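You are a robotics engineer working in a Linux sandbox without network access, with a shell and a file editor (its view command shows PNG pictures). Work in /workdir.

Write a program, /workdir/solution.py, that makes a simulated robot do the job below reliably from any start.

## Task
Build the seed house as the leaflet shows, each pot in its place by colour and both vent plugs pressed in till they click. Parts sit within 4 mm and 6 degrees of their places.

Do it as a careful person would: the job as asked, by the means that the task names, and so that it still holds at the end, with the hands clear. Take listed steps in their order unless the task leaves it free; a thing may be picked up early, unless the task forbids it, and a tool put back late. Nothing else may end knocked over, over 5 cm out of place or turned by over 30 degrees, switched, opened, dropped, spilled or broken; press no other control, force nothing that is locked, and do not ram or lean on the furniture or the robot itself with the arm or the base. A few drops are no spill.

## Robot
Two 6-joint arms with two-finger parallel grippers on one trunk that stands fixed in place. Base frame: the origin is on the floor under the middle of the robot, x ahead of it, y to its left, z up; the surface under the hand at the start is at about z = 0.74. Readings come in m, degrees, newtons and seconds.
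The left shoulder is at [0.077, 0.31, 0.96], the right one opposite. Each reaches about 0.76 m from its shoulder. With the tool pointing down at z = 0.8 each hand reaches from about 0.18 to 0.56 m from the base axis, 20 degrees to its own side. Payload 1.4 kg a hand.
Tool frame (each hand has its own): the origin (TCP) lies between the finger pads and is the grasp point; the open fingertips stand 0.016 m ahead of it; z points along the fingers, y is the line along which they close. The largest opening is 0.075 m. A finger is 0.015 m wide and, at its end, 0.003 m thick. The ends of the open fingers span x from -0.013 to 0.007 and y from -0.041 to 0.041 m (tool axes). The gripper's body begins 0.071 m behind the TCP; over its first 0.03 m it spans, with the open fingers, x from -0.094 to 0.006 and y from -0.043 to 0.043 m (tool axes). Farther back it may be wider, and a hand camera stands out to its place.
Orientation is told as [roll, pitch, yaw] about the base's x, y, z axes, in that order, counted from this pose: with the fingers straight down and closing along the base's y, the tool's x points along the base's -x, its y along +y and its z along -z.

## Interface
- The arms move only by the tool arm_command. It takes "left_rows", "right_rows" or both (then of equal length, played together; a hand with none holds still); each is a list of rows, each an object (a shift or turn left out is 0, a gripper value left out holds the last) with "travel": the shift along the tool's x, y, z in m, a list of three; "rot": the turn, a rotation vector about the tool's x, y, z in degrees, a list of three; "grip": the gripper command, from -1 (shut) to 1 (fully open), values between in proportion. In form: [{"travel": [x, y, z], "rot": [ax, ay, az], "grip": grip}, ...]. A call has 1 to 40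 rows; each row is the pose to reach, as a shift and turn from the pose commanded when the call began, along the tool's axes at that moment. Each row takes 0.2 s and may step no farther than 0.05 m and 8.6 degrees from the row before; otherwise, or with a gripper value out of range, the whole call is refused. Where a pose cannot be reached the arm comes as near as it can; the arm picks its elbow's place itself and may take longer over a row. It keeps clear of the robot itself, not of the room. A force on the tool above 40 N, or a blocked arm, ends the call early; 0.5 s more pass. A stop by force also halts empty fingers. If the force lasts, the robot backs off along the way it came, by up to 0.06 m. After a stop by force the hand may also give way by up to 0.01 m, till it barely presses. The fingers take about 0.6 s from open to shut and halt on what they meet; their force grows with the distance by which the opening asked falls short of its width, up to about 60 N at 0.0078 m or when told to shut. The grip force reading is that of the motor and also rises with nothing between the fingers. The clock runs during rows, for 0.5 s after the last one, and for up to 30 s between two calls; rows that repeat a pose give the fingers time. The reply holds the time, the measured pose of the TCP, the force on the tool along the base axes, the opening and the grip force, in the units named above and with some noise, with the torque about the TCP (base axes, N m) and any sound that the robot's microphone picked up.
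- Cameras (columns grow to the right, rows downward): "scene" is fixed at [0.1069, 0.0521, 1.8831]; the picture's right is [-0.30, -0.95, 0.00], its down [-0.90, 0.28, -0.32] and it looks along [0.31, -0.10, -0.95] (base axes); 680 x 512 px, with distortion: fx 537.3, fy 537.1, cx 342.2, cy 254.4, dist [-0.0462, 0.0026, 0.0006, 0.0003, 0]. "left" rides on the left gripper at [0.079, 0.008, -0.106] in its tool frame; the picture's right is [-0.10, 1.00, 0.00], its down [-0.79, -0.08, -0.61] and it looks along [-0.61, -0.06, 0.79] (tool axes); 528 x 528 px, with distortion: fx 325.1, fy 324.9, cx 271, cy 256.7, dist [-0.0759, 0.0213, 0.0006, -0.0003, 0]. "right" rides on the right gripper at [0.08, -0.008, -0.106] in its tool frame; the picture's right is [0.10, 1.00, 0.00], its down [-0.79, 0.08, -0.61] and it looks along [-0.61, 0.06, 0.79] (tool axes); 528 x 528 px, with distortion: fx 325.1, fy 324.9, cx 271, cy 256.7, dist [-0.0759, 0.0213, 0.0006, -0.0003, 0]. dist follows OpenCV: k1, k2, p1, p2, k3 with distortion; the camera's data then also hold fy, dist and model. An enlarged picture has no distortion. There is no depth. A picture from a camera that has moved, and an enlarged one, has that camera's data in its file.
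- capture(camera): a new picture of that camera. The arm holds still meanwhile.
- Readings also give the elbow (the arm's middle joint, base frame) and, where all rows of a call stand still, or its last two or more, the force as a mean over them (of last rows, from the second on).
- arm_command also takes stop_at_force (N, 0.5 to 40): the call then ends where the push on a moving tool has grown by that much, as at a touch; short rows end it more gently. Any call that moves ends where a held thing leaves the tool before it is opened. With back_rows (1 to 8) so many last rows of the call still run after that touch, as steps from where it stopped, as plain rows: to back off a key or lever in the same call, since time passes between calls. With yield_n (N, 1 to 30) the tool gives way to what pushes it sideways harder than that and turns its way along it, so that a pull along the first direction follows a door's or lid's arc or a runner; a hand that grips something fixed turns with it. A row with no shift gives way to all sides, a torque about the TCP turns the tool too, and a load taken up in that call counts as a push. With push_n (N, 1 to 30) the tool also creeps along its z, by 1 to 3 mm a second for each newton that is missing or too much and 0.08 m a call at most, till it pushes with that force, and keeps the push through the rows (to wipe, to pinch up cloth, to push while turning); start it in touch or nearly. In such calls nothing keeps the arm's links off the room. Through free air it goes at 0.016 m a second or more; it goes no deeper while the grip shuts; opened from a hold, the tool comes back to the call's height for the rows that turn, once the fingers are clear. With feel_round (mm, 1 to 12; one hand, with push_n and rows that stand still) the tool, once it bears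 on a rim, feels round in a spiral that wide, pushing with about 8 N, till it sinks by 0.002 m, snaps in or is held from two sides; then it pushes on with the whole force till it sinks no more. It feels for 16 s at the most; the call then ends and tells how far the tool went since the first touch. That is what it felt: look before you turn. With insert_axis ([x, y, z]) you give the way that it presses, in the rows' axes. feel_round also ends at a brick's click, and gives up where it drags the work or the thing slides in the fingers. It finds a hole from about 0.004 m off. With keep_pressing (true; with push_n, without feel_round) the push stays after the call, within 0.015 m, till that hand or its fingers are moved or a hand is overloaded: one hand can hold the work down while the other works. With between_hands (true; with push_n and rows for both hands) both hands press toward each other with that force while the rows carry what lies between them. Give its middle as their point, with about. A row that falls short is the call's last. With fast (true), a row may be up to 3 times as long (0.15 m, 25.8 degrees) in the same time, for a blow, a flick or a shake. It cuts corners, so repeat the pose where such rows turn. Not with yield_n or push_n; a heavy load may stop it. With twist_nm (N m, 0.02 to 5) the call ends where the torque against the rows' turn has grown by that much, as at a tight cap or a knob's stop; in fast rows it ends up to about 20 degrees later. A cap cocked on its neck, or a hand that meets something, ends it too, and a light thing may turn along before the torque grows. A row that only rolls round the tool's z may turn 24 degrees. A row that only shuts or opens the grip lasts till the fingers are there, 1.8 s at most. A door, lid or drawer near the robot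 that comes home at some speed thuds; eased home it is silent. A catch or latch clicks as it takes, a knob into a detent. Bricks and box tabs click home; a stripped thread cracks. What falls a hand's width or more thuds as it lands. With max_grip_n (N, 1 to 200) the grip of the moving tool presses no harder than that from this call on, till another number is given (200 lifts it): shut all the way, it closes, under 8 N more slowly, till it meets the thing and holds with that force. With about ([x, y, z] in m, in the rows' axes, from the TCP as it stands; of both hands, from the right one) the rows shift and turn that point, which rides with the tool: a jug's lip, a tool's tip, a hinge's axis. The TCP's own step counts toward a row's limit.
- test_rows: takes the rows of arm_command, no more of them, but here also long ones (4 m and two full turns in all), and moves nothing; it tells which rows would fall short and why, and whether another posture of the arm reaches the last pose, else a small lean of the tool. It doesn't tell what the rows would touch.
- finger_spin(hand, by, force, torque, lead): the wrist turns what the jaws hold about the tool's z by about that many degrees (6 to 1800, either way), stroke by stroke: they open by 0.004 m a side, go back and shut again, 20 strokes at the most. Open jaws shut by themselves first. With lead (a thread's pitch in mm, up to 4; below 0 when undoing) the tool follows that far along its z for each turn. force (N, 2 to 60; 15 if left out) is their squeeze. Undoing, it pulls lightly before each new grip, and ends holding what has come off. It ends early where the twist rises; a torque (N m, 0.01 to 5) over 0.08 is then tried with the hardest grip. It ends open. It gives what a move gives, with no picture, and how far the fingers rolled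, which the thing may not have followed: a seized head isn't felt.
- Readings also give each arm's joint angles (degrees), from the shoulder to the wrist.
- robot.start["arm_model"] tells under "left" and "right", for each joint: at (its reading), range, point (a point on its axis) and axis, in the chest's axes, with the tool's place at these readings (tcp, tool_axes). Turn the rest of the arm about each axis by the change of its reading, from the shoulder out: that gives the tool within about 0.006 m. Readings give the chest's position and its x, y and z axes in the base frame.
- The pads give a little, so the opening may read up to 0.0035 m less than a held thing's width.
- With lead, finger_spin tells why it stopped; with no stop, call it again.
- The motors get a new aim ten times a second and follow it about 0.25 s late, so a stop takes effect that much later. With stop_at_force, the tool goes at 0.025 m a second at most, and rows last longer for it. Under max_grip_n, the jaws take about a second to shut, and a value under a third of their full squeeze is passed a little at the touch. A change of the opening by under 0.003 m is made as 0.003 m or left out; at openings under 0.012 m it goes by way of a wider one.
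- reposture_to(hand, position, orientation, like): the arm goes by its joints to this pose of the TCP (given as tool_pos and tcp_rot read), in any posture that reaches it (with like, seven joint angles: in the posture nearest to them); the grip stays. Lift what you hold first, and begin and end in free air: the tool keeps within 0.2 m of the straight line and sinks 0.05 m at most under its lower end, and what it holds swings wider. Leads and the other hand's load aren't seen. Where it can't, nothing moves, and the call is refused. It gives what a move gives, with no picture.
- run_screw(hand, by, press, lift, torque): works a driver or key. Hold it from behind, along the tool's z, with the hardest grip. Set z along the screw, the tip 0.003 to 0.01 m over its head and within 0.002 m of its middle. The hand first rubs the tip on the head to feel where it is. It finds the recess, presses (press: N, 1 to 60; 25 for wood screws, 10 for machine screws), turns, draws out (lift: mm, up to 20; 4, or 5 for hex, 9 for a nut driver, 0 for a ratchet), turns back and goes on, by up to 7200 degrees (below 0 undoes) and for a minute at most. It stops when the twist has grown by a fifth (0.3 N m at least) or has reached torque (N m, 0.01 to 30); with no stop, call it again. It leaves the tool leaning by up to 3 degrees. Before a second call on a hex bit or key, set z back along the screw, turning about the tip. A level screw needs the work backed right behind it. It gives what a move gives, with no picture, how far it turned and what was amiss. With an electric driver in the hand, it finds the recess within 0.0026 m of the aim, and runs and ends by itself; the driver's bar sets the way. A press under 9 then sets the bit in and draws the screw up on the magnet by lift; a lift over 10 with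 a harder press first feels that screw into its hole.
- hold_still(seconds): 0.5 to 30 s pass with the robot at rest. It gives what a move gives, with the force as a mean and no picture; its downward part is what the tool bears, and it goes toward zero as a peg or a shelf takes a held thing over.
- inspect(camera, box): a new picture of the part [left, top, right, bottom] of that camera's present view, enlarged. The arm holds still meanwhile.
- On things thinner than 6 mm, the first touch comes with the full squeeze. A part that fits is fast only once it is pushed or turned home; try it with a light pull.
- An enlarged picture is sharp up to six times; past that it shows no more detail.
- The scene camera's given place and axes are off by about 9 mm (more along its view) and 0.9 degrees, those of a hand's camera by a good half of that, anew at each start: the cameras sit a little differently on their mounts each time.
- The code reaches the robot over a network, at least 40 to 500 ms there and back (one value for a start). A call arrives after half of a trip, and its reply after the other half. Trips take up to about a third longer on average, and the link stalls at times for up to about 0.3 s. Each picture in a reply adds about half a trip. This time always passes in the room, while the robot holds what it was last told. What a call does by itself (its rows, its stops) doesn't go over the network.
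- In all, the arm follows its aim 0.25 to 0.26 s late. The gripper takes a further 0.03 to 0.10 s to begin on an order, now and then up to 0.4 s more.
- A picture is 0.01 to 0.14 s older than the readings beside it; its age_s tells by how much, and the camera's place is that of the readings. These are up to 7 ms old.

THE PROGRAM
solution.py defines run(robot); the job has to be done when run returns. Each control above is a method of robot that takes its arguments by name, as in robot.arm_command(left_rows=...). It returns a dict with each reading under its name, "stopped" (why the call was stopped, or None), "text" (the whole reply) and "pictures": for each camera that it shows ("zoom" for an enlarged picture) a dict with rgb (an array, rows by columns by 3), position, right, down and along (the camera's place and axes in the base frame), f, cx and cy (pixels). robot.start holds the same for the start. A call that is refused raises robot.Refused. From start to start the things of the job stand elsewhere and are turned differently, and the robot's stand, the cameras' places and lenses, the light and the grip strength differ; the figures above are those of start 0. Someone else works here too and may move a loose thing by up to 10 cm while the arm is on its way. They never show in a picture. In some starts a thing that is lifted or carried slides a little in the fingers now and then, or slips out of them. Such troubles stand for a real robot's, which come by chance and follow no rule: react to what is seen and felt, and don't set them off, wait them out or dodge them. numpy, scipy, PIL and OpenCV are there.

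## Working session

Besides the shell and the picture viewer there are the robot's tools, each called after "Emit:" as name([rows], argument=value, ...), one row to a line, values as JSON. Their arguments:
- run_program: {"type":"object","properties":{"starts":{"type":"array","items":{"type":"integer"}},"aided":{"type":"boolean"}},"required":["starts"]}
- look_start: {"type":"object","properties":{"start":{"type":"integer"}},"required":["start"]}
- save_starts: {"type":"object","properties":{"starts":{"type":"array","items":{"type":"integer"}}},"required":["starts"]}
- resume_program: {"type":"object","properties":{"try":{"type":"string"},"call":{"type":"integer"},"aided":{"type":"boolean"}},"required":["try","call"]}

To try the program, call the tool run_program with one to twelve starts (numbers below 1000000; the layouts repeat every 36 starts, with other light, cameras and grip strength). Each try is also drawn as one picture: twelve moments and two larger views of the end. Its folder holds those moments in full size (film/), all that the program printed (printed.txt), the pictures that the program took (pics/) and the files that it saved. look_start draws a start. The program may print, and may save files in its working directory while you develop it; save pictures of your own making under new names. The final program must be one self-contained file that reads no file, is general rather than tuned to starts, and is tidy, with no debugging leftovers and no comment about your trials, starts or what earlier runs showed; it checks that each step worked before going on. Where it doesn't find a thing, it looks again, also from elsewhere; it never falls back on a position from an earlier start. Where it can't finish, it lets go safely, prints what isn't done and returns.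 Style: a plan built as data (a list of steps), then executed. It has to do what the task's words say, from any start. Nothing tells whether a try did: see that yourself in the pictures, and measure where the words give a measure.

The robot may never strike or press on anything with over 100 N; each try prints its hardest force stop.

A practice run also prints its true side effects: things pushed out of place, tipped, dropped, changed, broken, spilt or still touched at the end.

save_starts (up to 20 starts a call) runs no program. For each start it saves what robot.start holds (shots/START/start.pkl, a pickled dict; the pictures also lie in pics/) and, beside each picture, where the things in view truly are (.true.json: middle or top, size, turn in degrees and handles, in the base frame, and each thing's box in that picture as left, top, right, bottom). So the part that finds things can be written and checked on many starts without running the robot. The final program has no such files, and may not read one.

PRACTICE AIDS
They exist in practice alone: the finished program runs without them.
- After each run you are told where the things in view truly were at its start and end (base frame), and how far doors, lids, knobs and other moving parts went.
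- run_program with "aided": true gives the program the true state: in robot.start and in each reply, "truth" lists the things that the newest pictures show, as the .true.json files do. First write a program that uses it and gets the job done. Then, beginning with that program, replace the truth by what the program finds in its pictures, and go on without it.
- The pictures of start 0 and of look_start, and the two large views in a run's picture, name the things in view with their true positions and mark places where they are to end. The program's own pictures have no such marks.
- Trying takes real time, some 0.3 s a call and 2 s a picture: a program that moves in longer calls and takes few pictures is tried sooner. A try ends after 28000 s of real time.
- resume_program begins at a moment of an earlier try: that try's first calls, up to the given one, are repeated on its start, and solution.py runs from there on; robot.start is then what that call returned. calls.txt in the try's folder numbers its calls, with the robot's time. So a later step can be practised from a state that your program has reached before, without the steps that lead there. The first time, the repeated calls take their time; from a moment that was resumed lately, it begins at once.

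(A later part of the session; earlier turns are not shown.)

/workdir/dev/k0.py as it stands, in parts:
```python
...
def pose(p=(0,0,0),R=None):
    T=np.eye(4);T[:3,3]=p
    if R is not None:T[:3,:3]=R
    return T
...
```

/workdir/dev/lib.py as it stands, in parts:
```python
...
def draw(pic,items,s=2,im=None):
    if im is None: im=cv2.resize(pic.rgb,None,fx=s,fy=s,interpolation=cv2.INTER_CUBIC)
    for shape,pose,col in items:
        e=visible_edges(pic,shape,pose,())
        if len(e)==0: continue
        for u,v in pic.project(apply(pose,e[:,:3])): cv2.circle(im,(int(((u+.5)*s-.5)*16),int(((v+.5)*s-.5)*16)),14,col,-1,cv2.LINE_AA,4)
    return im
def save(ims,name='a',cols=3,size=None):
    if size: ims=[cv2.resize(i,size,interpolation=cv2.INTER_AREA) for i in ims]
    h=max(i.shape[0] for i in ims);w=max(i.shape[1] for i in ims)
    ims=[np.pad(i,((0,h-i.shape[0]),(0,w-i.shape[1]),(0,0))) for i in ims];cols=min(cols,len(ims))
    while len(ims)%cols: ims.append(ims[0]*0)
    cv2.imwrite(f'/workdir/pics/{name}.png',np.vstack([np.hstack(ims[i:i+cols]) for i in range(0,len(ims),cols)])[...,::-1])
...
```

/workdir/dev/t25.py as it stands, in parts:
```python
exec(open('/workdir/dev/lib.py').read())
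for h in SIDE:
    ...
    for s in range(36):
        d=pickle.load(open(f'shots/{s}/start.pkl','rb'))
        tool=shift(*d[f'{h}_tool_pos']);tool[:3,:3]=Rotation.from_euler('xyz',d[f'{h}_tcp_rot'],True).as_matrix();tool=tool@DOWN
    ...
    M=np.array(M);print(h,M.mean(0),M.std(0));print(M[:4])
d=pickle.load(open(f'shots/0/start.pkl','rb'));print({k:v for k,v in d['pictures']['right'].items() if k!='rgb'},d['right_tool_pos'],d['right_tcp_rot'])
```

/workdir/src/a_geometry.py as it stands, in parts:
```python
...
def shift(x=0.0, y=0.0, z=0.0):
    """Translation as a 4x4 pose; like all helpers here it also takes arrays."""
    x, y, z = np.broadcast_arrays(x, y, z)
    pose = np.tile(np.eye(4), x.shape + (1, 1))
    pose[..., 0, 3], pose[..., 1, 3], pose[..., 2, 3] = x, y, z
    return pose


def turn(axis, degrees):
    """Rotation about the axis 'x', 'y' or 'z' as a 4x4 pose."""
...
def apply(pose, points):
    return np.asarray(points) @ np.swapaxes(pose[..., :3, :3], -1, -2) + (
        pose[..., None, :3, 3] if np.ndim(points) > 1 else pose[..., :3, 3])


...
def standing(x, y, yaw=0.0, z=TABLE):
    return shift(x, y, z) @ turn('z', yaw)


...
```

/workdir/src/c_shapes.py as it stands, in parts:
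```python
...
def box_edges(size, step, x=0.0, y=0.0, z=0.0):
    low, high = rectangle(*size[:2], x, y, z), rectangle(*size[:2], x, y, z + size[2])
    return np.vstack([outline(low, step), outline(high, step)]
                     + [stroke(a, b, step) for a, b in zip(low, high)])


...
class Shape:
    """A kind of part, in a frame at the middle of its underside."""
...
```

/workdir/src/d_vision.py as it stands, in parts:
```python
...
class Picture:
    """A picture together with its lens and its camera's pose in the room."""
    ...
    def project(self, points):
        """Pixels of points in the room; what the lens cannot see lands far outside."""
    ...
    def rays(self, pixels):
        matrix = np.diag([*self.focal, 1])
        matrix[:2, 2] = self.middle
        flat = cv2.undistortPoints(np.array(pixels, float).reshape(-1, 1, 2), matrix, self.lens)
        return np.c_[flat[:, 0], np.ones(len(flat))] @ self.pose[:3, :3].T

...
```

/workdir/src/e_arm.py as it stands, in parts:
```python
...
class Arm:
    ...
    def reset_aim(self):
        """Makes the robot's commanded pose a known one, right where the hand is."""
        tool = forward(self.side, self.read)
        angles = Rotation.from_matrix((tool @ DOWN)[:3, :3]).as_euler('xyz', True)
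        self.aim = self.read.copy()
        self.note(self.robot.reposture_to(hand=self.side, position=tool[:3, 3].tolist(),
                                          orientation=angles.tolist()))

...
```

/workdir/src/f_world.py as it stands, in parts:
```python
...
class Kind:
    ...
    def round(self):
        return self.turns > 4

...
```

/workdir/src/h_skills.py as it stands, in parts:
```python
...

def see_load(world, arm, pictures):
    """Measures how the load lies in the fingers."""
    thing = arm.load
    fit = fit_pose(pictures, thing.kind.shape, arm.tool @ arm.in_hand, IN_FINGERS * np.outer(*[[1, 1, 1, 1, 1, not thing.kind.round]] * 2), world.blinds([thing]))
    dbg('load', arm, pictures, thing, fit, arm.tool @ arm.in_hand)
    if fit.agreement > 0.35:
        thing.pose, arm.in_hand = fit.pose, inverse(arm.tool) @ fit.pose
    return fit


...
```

View /workdir/pics/a.png

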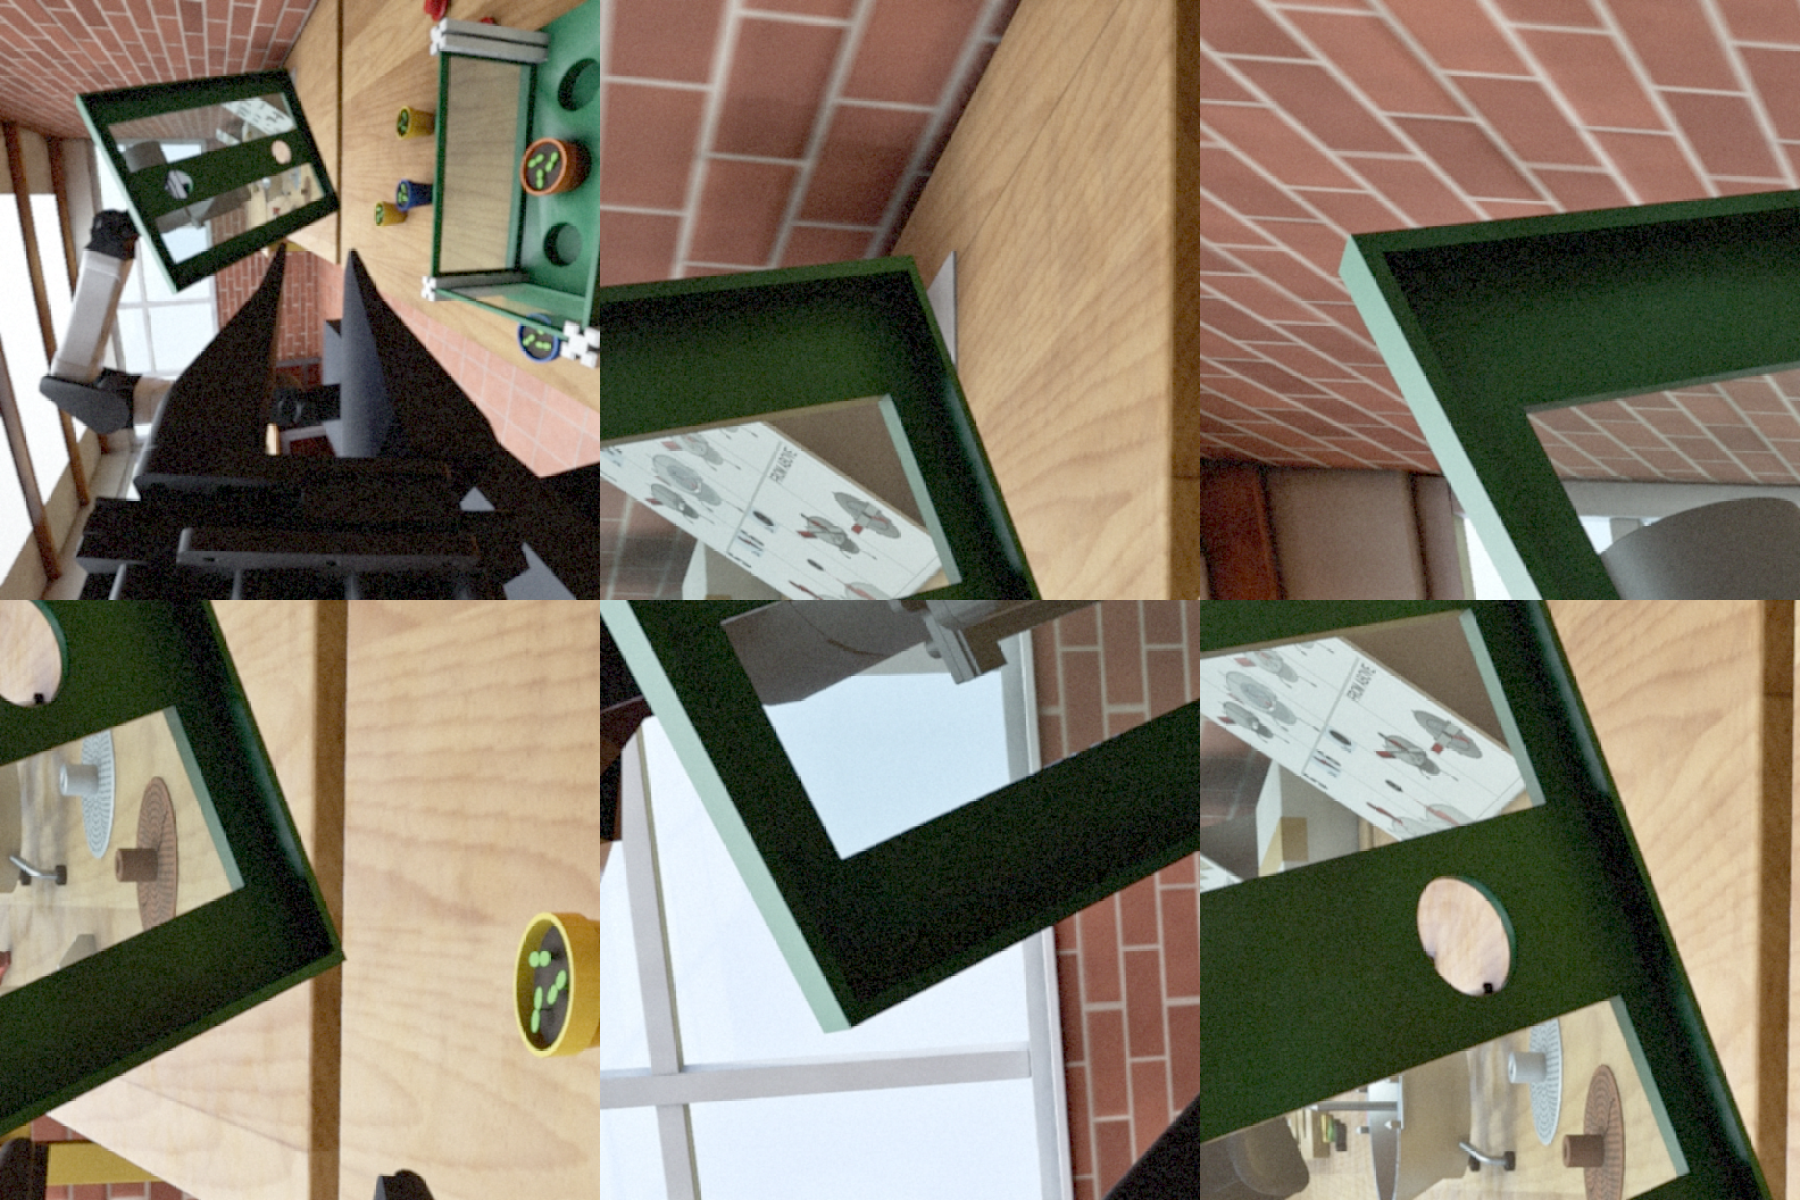

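```bash
cd /workdir && python3 - <<'E'
exec(open('/workdir/dev/lib.py').read())
ims=[]
for s in range(36):
    d=pickle.load(open(f'shots/{s}/start.pkl','rb'));im=d['pictures']['scene']['rgb'].copy();cv2.putText(im,str(s),(10,50),0,1.8,(255,0,255),4);ims.append(im)
    p=d['pictures']['scene'];print(s,np.round(p['position'],2),round(p['f']),im.shape[:2],np.round(d['left_tool_pos'],2),np.round(d['right_tool_pos'],2))
save(ims,'a',6,(330,248))
E
```

```text
0 [0.11 0.05 1.88] 537 (512, 680) [0.28 0.45 0.96] [ 0.25 -0.48  0.99]
1 [0.12 0.31 1.86] 414 (512, 680) [0.34 0.18 0.96] [ 0.26 -0.46  0.98]
2 [0.11 0.33 1.9 ] 410 (512, 680) [0.25 0.11 1.02] [ 0.27 -0.46  0.96]
3 [0.14 0.36 2.21] 655 (512, 680) [0.3  0.14 1.01] [ 0.32 -0.09  0.97]
4 [0.2  0.37 1.81] 382 (512, 680) [0.26 0.1  1.01] [ 0.35 -0.18  0.96]
5 [0.1  0.79 1.5 ] 528 (512, 680) [0.32 0.1  0.96] [ 0.35 -0.19  0.96]
6 [-0.03  0.21  2.22] 655 (512, 680) [0.27 0.45 1.01] [ 0.25 -0.47  0.96]
7 [ 0.02 -0.79  1.33] 593 (512, 680) [0.26 0.09 1.01] [ 0.32 -0.23  0.99]
8 [-0.03 -0.4   1.68] 547 (512, 680) [0.33 0.21 0.96] [ 0.27 -0.45  1.01]
9 [0.14 0.41 1.89] 432 (512, 680) [0.3  0.14 0.96] [ 0.28 -0.43  0.96]
10 [ 0.08 -0.22  2.2 ] 655 (512, 680) [0.32 0.1  0.97] [ 0.32 -0.23  1.  ]
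11 [0.29 0.02 1.92] 553 (512, 680) [0.24 0.49 0.96] [ 0.28 -0.43  0.96]
12 [-0.07 -0.23  2.18] 655 (512, 680) [0.32 0.09 0.97] [ 0.31 -0.12  0.96]
13 [0.17 0.41 1.92] 432 (512, 680) [0.3  0.25 0.96] [ 0.29 -0.42  0.99]
14 [0.19 0.35 1.76] 444 (512, 680) [0.25 0.1  1.01] [ 0.33 -0.21  0.96]
15 [ 0.44 -0.74  1.41] 557 (512, 680) [0.26 0.47 0.96] [ 0.35 -0.19  0.96]
16 [ 0.03 -0.06  2.17] 655 (512, 680) [0.27 0.45 0.96] [ 0.33 -0.21  0.96]
17 [0.03 0.14 1.85] 633 (512, 680) [0.28 0.43 1.01] [ 0.34 -0.2   0.97]
18 [ 0.17 -0.03  1.93] 519 (512, 680) [0.23 0.5  0.96] [ 0.29 -0.42  0.98]
19 [-0.09  0.36  2.24] 646 (512, 680) [0.31 0.25 1.02] [ 0.29 -0.41  0.98]
20 [ 0.24 -0.52  1.71] 641 (512, 680) [0.36 0.26 0.96] [ 0.28 -0.44  0.99]
21 [-0.6  -1.05  1.79] 655 (512, 680) [0.35 0.18 0.97] [ 0.31 -0.12  1.01]
22 [0.17 0.14 1.93] 477 (512, 680) [0.35 0.2  0.97] [ 0.28 -0.44  1.02]
23 [-0.49  1.86  2.03] 655 (512, 680) [0.28 0.45 1.  ] [ 0.25 -0.48  1.01]
24 [0.02 0.64 2.18] 534 (512, 680) [0.28 0.19 1.02] [ 0.27 -0.02  0.97]
25 [-0.06  0.91  1.51] 492 (512, 680) [0.32 0.23 0.96] [ 0.32 -0.09  0.96]
26 [0.08 0.18 1.82] 584 (512, 680) [0.31 0.13 0.96] [ 0.35 -0.18  0.96]
27 [-0.01  0.17  2.19] 655 (512, 680) [0.29 0.42 0.96] [ 0.23 -0.5   0.96]
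28 [0.14 0.28 1.84] 488 (512, 680) [0.31 0.12 0.96] [ 0.27 -0.46  0.96]
29 [ 0.17 -1.11  1.38] 655 (512, 680) [0.32 0.08 0.97] [ 0.3  -0.15  0.96]
30 [0.19 0.08 1.89] 459 (512, 680) [0.33 0.08 0.96] [ 0.24 -0.48  0.96]
31 [ 0.06 -1.17  1.48] 655 (512, 680) [0.27 0.05 0.97] [ 0.32 -0.23  1.03]
32 [0.13 0.2  1.93] 502 (512, 680) [0.24 0.49 0.96] [ 0.28 -0.44  0.96]
33 [-0.28 -0.63  2.31] 655 (512, 680) [0.28 0.19 1.01] [ 0.32 -0.11  0.96]
34 [ 0.07 -0.15  2.19] 655 (512, 680) [0.27 0.46 0.98] [ 0.25 -0.47  0.96]
35 [ 0.08 -0.04  1.85] 491 (512, 680) [0.27 0.44 0.96] [ 0.25 -0.48  1.  ]
```

View /workdir/pics/a.png

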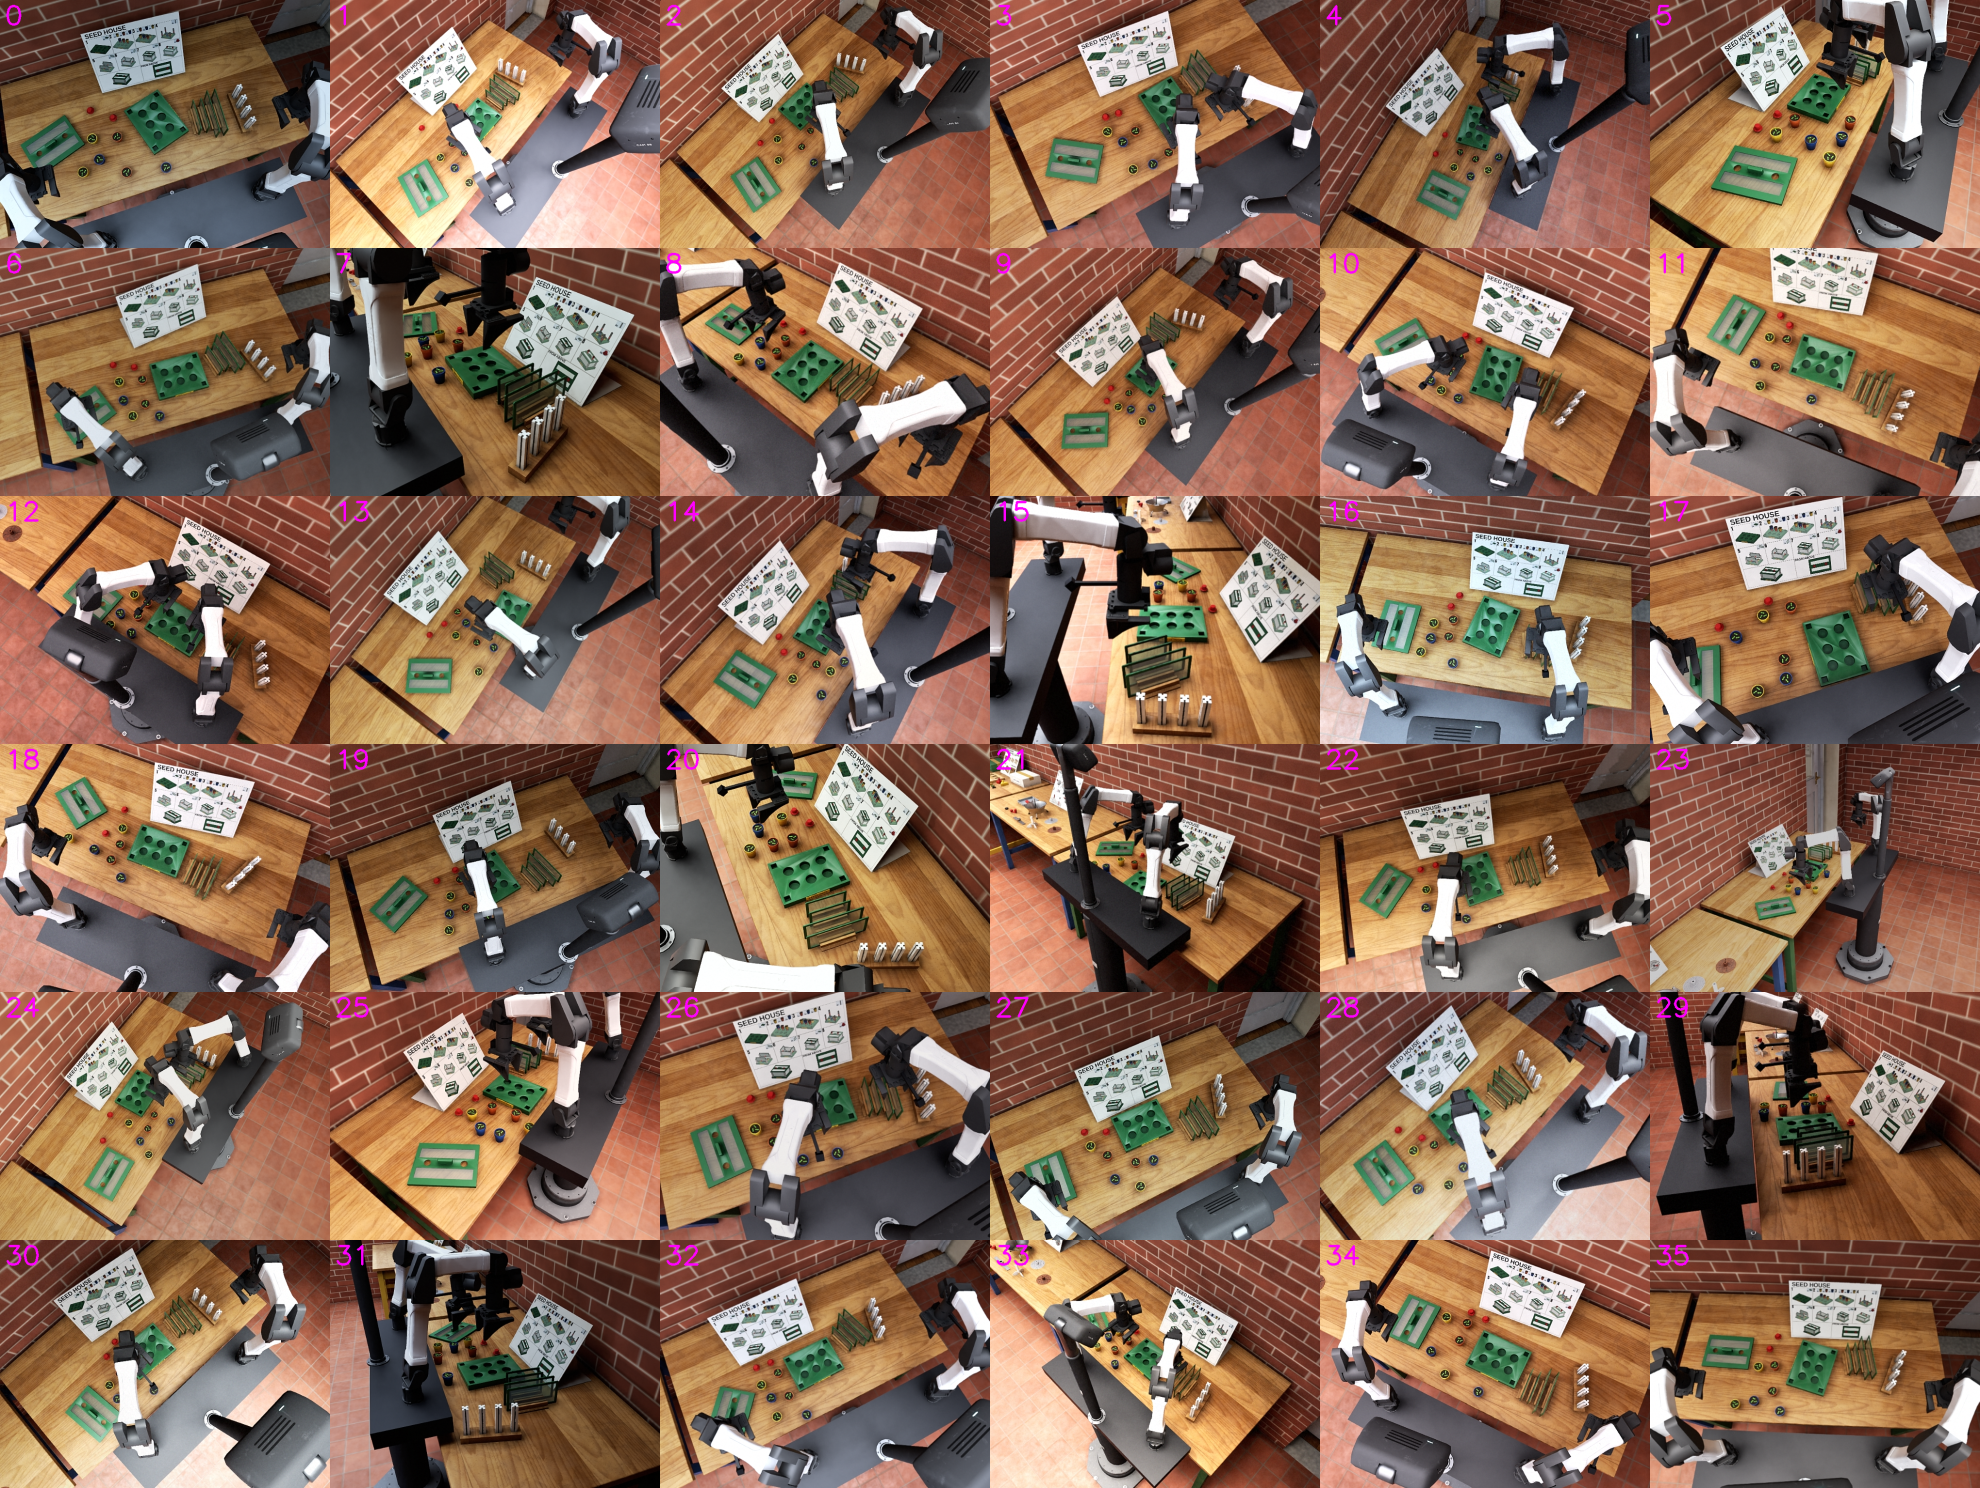

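```bash
cd /workdir && cat dev/x4.py | head -60; cat dev/x5.py | head -50; python3 - <<'E'
exec(open('/workdir/dev/lib.py').read())
ims=[]
P=Shape(box_edges((.25,.8,.06),.01),[])
for s in (0,35,21,23,5,15):
    d=pickle.load(open(f'shots/{s}/start.pkl','rb'));p=Picture(d['pictures']['scene'])
    ims.append(draw(p,[(P,shift(0,0,.81),(255,255,0))],1))
save(ims,'a',3)
print(json.load(open('shots/0/pics/000_scene.true.json')).keys())
E
```

```text
def run(robot):
    robot=Counted(robot)
    try:
        W=load_state(robot,'/workdir/runs/012_start0/s.pkl');L,R=W.arms['left'],W.arms['right'];B=W.all(BASE)[0]
        pots=W.all(POT);posts=W.all(POST)
        pot=pots[5];pot.pose=standing(.291,.114)
        transfer(W,L,pot,POT.alike(shift(*POT_HOLES[1],.014)),.06,.014,.006,B)
        transfer(W,L,pots[1],POT.alike(shift(*POT_HOLES[5],.014)),.06,.014,.006,B);park(L)
        for i,k in((2,0),(0,1),(1,3)):
            transfer(W,R,posts[i],POST.alike(shift(*SOCKETS[k],.0057)),.05,.0223,.007,B)
        park(R);save_state(W,'s')
    finally: dump()
def pane_transfer(W,arm,thing,pair,B):
    def seat_of():
        tops=[apply(p.pose,[0,0,.125]) for p in pair];m=(tops[0]+tops[1])/2;d=tops[1]-tops[0]
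        return standing(m[0],m[1],np.degrees(np.arctan2(d[1],d[0])),m[2]-.1027)@flip
    flip=np.eye(4)
    best=choose_grip(W,arm,thing,thing.kind.alike(seat_of()),.045,.1027)
    if best is None: print('no grip',thing,thing.pose[:3,3]);return False
    score,grip,seat=best;flip=inverse(seat_of())@seat
    print('==',arm.side,thing,'score',round(score,1),'lean',tilt(grip@DOWN).round(),grip[:3,3],'call',CALLS[0])
    take(W,arm,thing,grip,.045)
    def look(ps):
        for p in pair: see(W,arm,p,ps,spread(.001,.0005,.4,.5))
    insert(W,arm,thing,seat_of,.1027,.008,look)
    let_go(W,arm)
    ps=[W.look(arm)];look(ps);see(W,arm,thing,ps,spread(.002,.004,1,2));print('after',mm(inverse(seat_of())@thing.pose))
    return True
def run(robot):
    robot=Counted(robot)
    try:
        W=load_state(robot,'/workdir/runs/013_start0/s.pkl');L,R=W.arms['left'],W.arms['right'];B=W.all(BASE)[0]
        posts=W.all(POST);at=[min(posts,key=lambda p:norm(p.pose[:2,3]-apply(B.pose,[*s,0])[:2])) for s in SOCKETS]
        lp,sp=W.all(LONG_PANE),W.all(SHORT_PANE)
        W.things.append(Thing(fixture('rack',(.11,.17,.03)),standing(.433,-.24,-5)))
        pane_transfer(W,R,lp[0],(at[2],at[3]),B)
        pane_transfer(W,R,lp[1],(at[0],at[1]),B)
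        pane_transfer(W,R,sp[0],(at[0],at[2]),B)
        pane_transfer(W,R,sp[1],(at[1],at[3]),B)
        park(R);save_state(W,'s')
    finally: dump()
dict_keys(['time_s', 'things'])
```

View /workdir/pics/a.png

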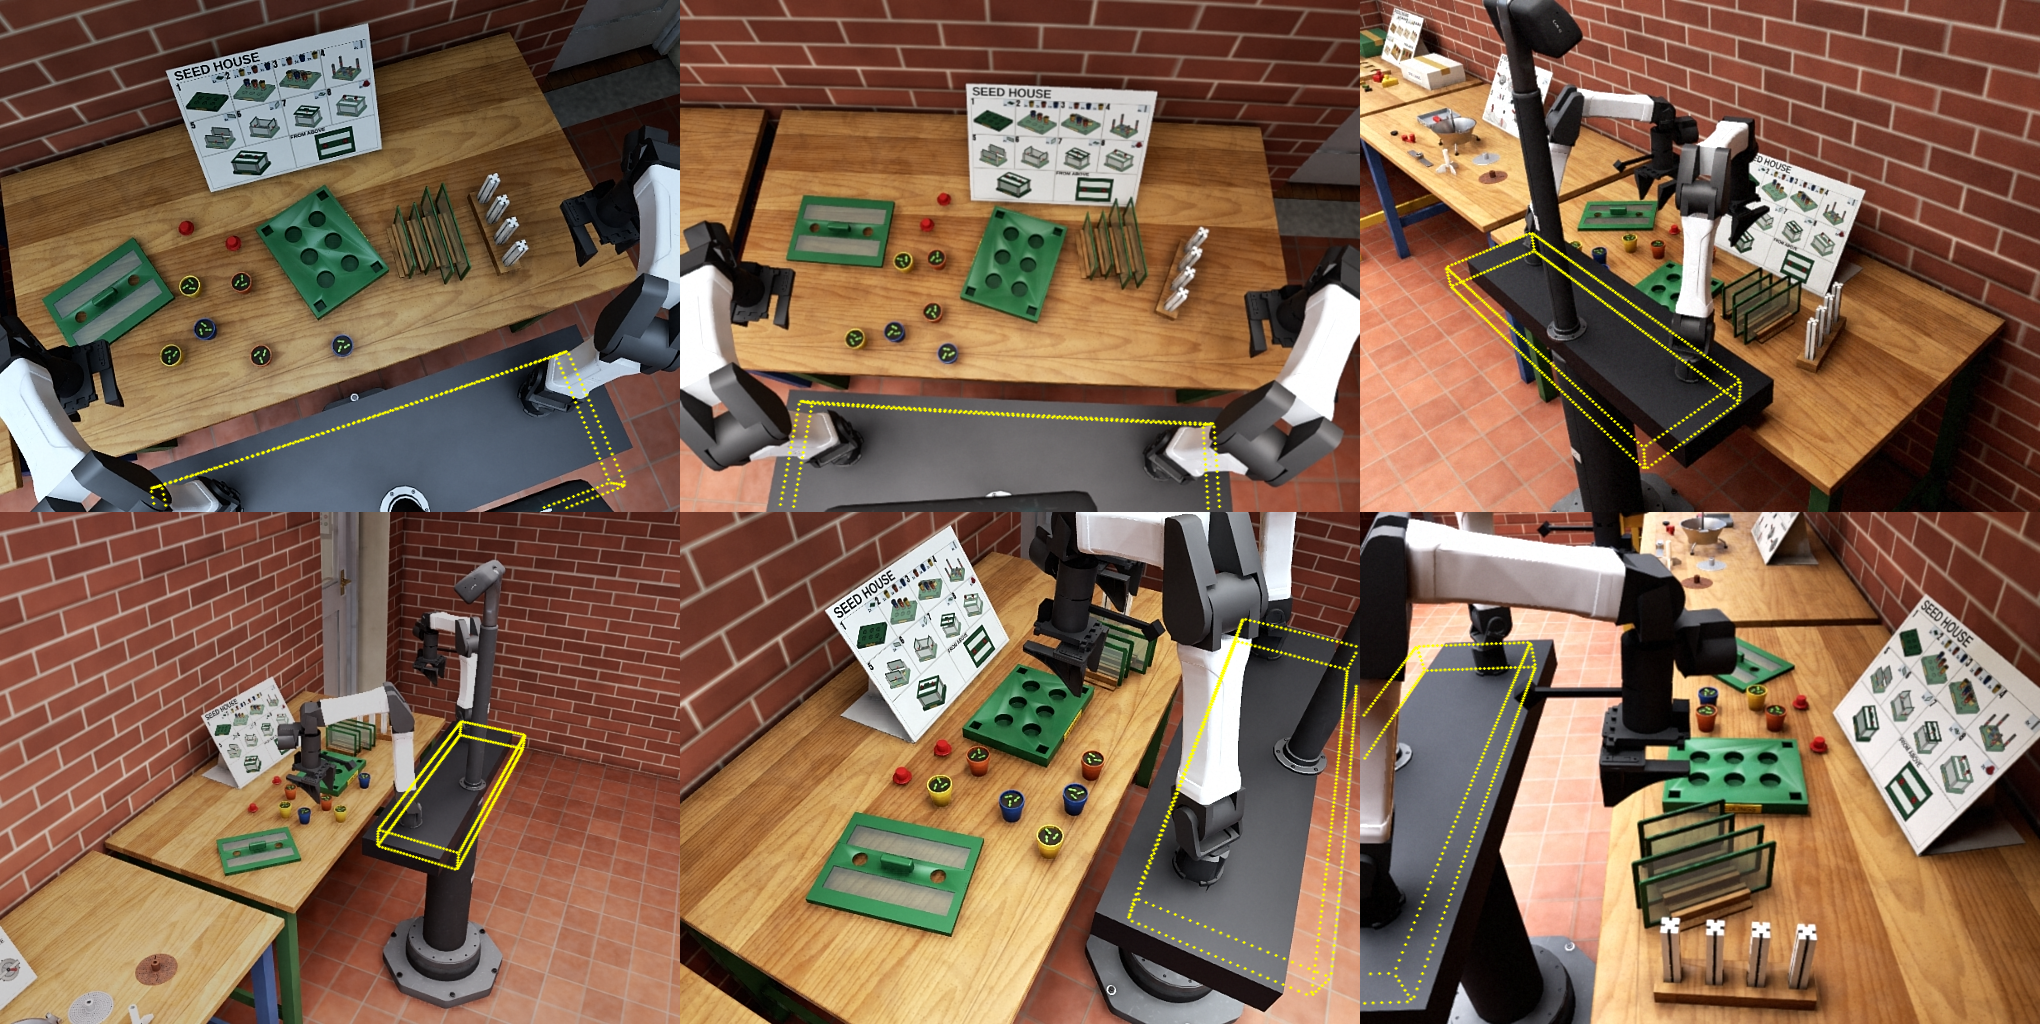

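```bash
cd /workdir && cat > dev/t26.py <<'E'
exec(open('/workdir/dev/lib.py').read())
A=pickle.load(open('dev/layouts.pkl','rb'))
for s in (0,3,6,13,16,17,18,22,27,28,30,32,34,35,5,25,31):
    d=pickle.load(open(f'shots/{s}/start.pkl','rb'));p=Picture(d['pictures']['scene'])
    hsv=cv2.cvtColor(p.rgb,cv2.COLOR_RGB2HSV);m=((hsv[...,1]<60)&(hsv[...,2]>120)).astype(np.uint8)
    m=cv2.morphologyEx(m,cv2.MORPH_OPEN,np.ones((3,3)))
    cs=cv2.findContours(m,cv2.RETR_EXTERNAL,cv2.CHAIN_APPROX_NONE)[0]
    def gx(c):
        r=p.rays(c.mean(0));return (p.pose[:3,3]+r[0]*(.74-p.pose[2,3])/r[0,2])[0]
    c=max([c for c in cs if 0.6<gx(c)<1.3],key=cv2.contourArea);q=cv2.approxPolyDP(cv2.convexHull(c),10,True)[:,0].astype(float)
    if len(q)!=4: print(s,'no',len(q));continue
    r=p.rays(q);G=p.pose[:3,3]+r*((.74-p.pose[2,3])/r[:,2:]);o=np.argsort(G[:,0]);lo=o[:2][np.argsort(G[o[:2],1])];hi=o[2:][np.argsort(G[o[2:],1])]
    def f(v):
        T=standing(*v[:3])@turn('y',v[3]);P=apply(T,[(0,-v[4]/2,0),(0,v[4]/2,0),(0,-v[4]/2,v[5]),(0,v[4]/2,v[5])]);return (p.project(P)-q[np.r_[lo,hi]]).ravel()
    R=least_squares(f,[.7,0,0,25,.4,.3]);b=[t for t in A[s][0] if t['name']=='seed house base'][0]
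    print(s,R.x,np.abs(R.fun).max().round(1),'base',b['centre'][:2],'rel',R.x[:2]-b['centre'][:2])
E
python3 dev/t26.py; python3 - <<'E'
exec(open('/workdir/dev/lib.py').read())
A=pickle.load(open('dev/layouts.pkl','rb'))
for n in ('seed house base','seedling pot','corner post','long pane','short pane','seed house roof','vent plug'):
    P=np.array([t['centre'][:2]+[t['yaw']] for s in A for t in A[s][0] if t['name']==n]);print(n,len(P),P.min(0),P.max(0))
for s in A:
    T=A[s][0];pn=sorted([t for t in T if 'pane' in t['name']],key=lambda t:t['centre'][1]);po=[t for t in T if 'post' in t['name']]
    print(s,[t['name'][0] for t in pn],pn[0]['yaw'],po[0]['yaw'] if po else None,end=' | ')
E
```

```text
0 [ 0.716 -0.026 -1.645 30.394  0.419  0.298] 0.6 base [0.5, -0.016] rel [ 0.216 -0.01 ]
3 [ 0.724  0.131 -5.616 28.903  0.416  0.301] 0.5 base [0.526, 0.065] rel [0.198 0.066]
6 [ 0.679 -0.041  7.863 29.918  0.413  0.295] 0.2 base [0.446, -0.002] rel [ 0.233 -0.039]
13 [ 0.671  0.177 -0.683 29.661  0.421  0.304] 0.6 base [0.324, 0.095] rel [0.347 0.082]
16 [ 0.68  -0.087  0.303 29.075  0.418  0.301] 0.7 base [0.5, -0.011] rel [ 0.18  -0.076]
17 [ 0.629  0.033 -4.939 29.517  0.413  0.299] 0.8 base [0.309, -0.035] rel [0.32  0.068]
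18 [ 0.664  0.04  10.414 29.805  0.423  0.304] 0.3 base [0.494, 0.136] rel [ 0.17  -0.096]
22 [ 0.635  0.175 -3.171 31.245  0.416  0.294] 0.7 base [0.464, 0.088] rel [0.171 0.087]
27 [ 0.646 -0.062 -0.753 28.082  0.411  0.304] 0.7 base [0.548, -0.061] rel [ 0.098 -0.001]
28 no 5
30 [ 0.661 -0.049 -6.65  30.676  0.419  0.294] 0.1 base [0.421, -0.001] rel [ 0.24  -0.048]
32 [ 0.631  0.23   0.026 32.19   0.422  0.294] 0.7 base [0.46, 0.095] rel [0.171 0.135]
34 [ 0.682 -0.031  4.102 30.64   0.424  0.301] 0.8 base [0.464, 0.0] rel [ 0.218 -0.031]
35 [ 0.651 -0.086  1.015 31.021  0.415  0.29 ] 1.0 base [0.493, -0.004] rel [ 0.158 -0.082]
5 [ 0.661 -0.04  -0.183 28.101  0.427  0.307] 0.5 base [0.464, 0.0] rel [ 0.197 -0.04 ]
25 no 5
31 no 5
seed house base 36 [   0.282   -0.073 -179.   ] [  0.548   0.155 179.   ]
seedling pot 214 [   0.185   -0.083 -180.   ] [  0.638   0.555 179.   ]
corner post 144 [   0.207   -0.492 -115.   ] [  0.614  -0.229 -56.   ]
long pane 72 [ 0.319 -0.353 -9.   ] [ 0.589 -0.084 19.   ]
short pane 72 [ 0.321 -0.281 -9.   ] [ 0.582 -0.016 19.   ]
seed house roof 36 [   0.261    0.407 -178.   ] [  0.588   0.638 178.   ]
vent plug 2 [   0.477    0.087 -143.   ] [  0.578   0.177 -10.   ]
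0 ['l', 'l', 's', 's'] -5.0 -92.0 | 1 ['l', 'l', 's', 's'] -1.0 -82.0 | 2 ['l', 'l', 's', 's'] -4.0 -65.0 | 3 ['l', 'l', 's', 's'] 6.0 -100.0 | 4 ['l', 'l', 's', 's'] -2.0 -110.0 | 5 ['l', 'l', 's', 's'] -5.0 -86.0 | 6 ['l', 'l', 's', 's'] 13.0 -74.0 | 7 ['l', 'l', 's', 's'] 3.0 -73.0 | 8 ['l', 'l', 's', 's'] -4.0 -115.0 | 9 ['l', 'l', 's', 's'] 1.0 -67.0 | 10 ['l', 'l', 's', 's'] 2.0 -101.0 | 11 ['l', 'l', 's', 's'] -3.0 -97.0 | 12 ['l', 'l', 's', 's'] 0.0 -56.0 | 13 ['l', 'l', 's', 's'] -8.0 -90.0 | 14 ['l', 'l', 's', 's'] 3.0 -83.0 | 15 ['l', 'l', 's', 's'] 19.0 -96.0 | 16 ['l', 'l', 's', 's'] 4.0 -102.0 | 17 ['l', 'l', 's', 's'] -2.0 -100.0 | 18 ['l', 'l', 's', 's'] -3.0 -114.0 | 19 ['l', 'l', 's', 's'] 17.0 -79.0 | 20 ['l', 'l', 's', 's'] -6.0 -115.0 | 21 ['l', 'l', 's', 's'] -2.0 -73.0 | 22 ['l', 'l', 's', 's'] -1.0 -99.0 | 23 ['l', 'l', 's', 's'] -3.0 -82.0 | 24 ['l', 'l', 's', 's'] -1.0 -91.0 | 25 ['l', 'l', 's', 's'] 3.0 -74.0 | 26 ['l', 'l', 's', 's'] -9.0 -105.0 | 27 ['l', 'l', 's', 's'] 1.0 -113.0 | 28 ['l', 'l', 's', 's'] -3.0 -108.0 | 29 ['l', 'l', 's', 's'] 6.0 -90.0 | 30 ['l', 'l', 's', 's'] -7.0 -90.0 | 31 ['l', 'l', 's', 's'] -3.0 -103.0 | 32 ['l', 'l', 's', 's'] 17.0 -104.0 | 33 ['l', 'l', 's', 's'] 8.0 -78.0 | 34 ['l', 'l', 's', 's'] 3.0 -68.0 | 35 ['l', 'l', 's', 's'] 8.0 -112.0 | 
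```

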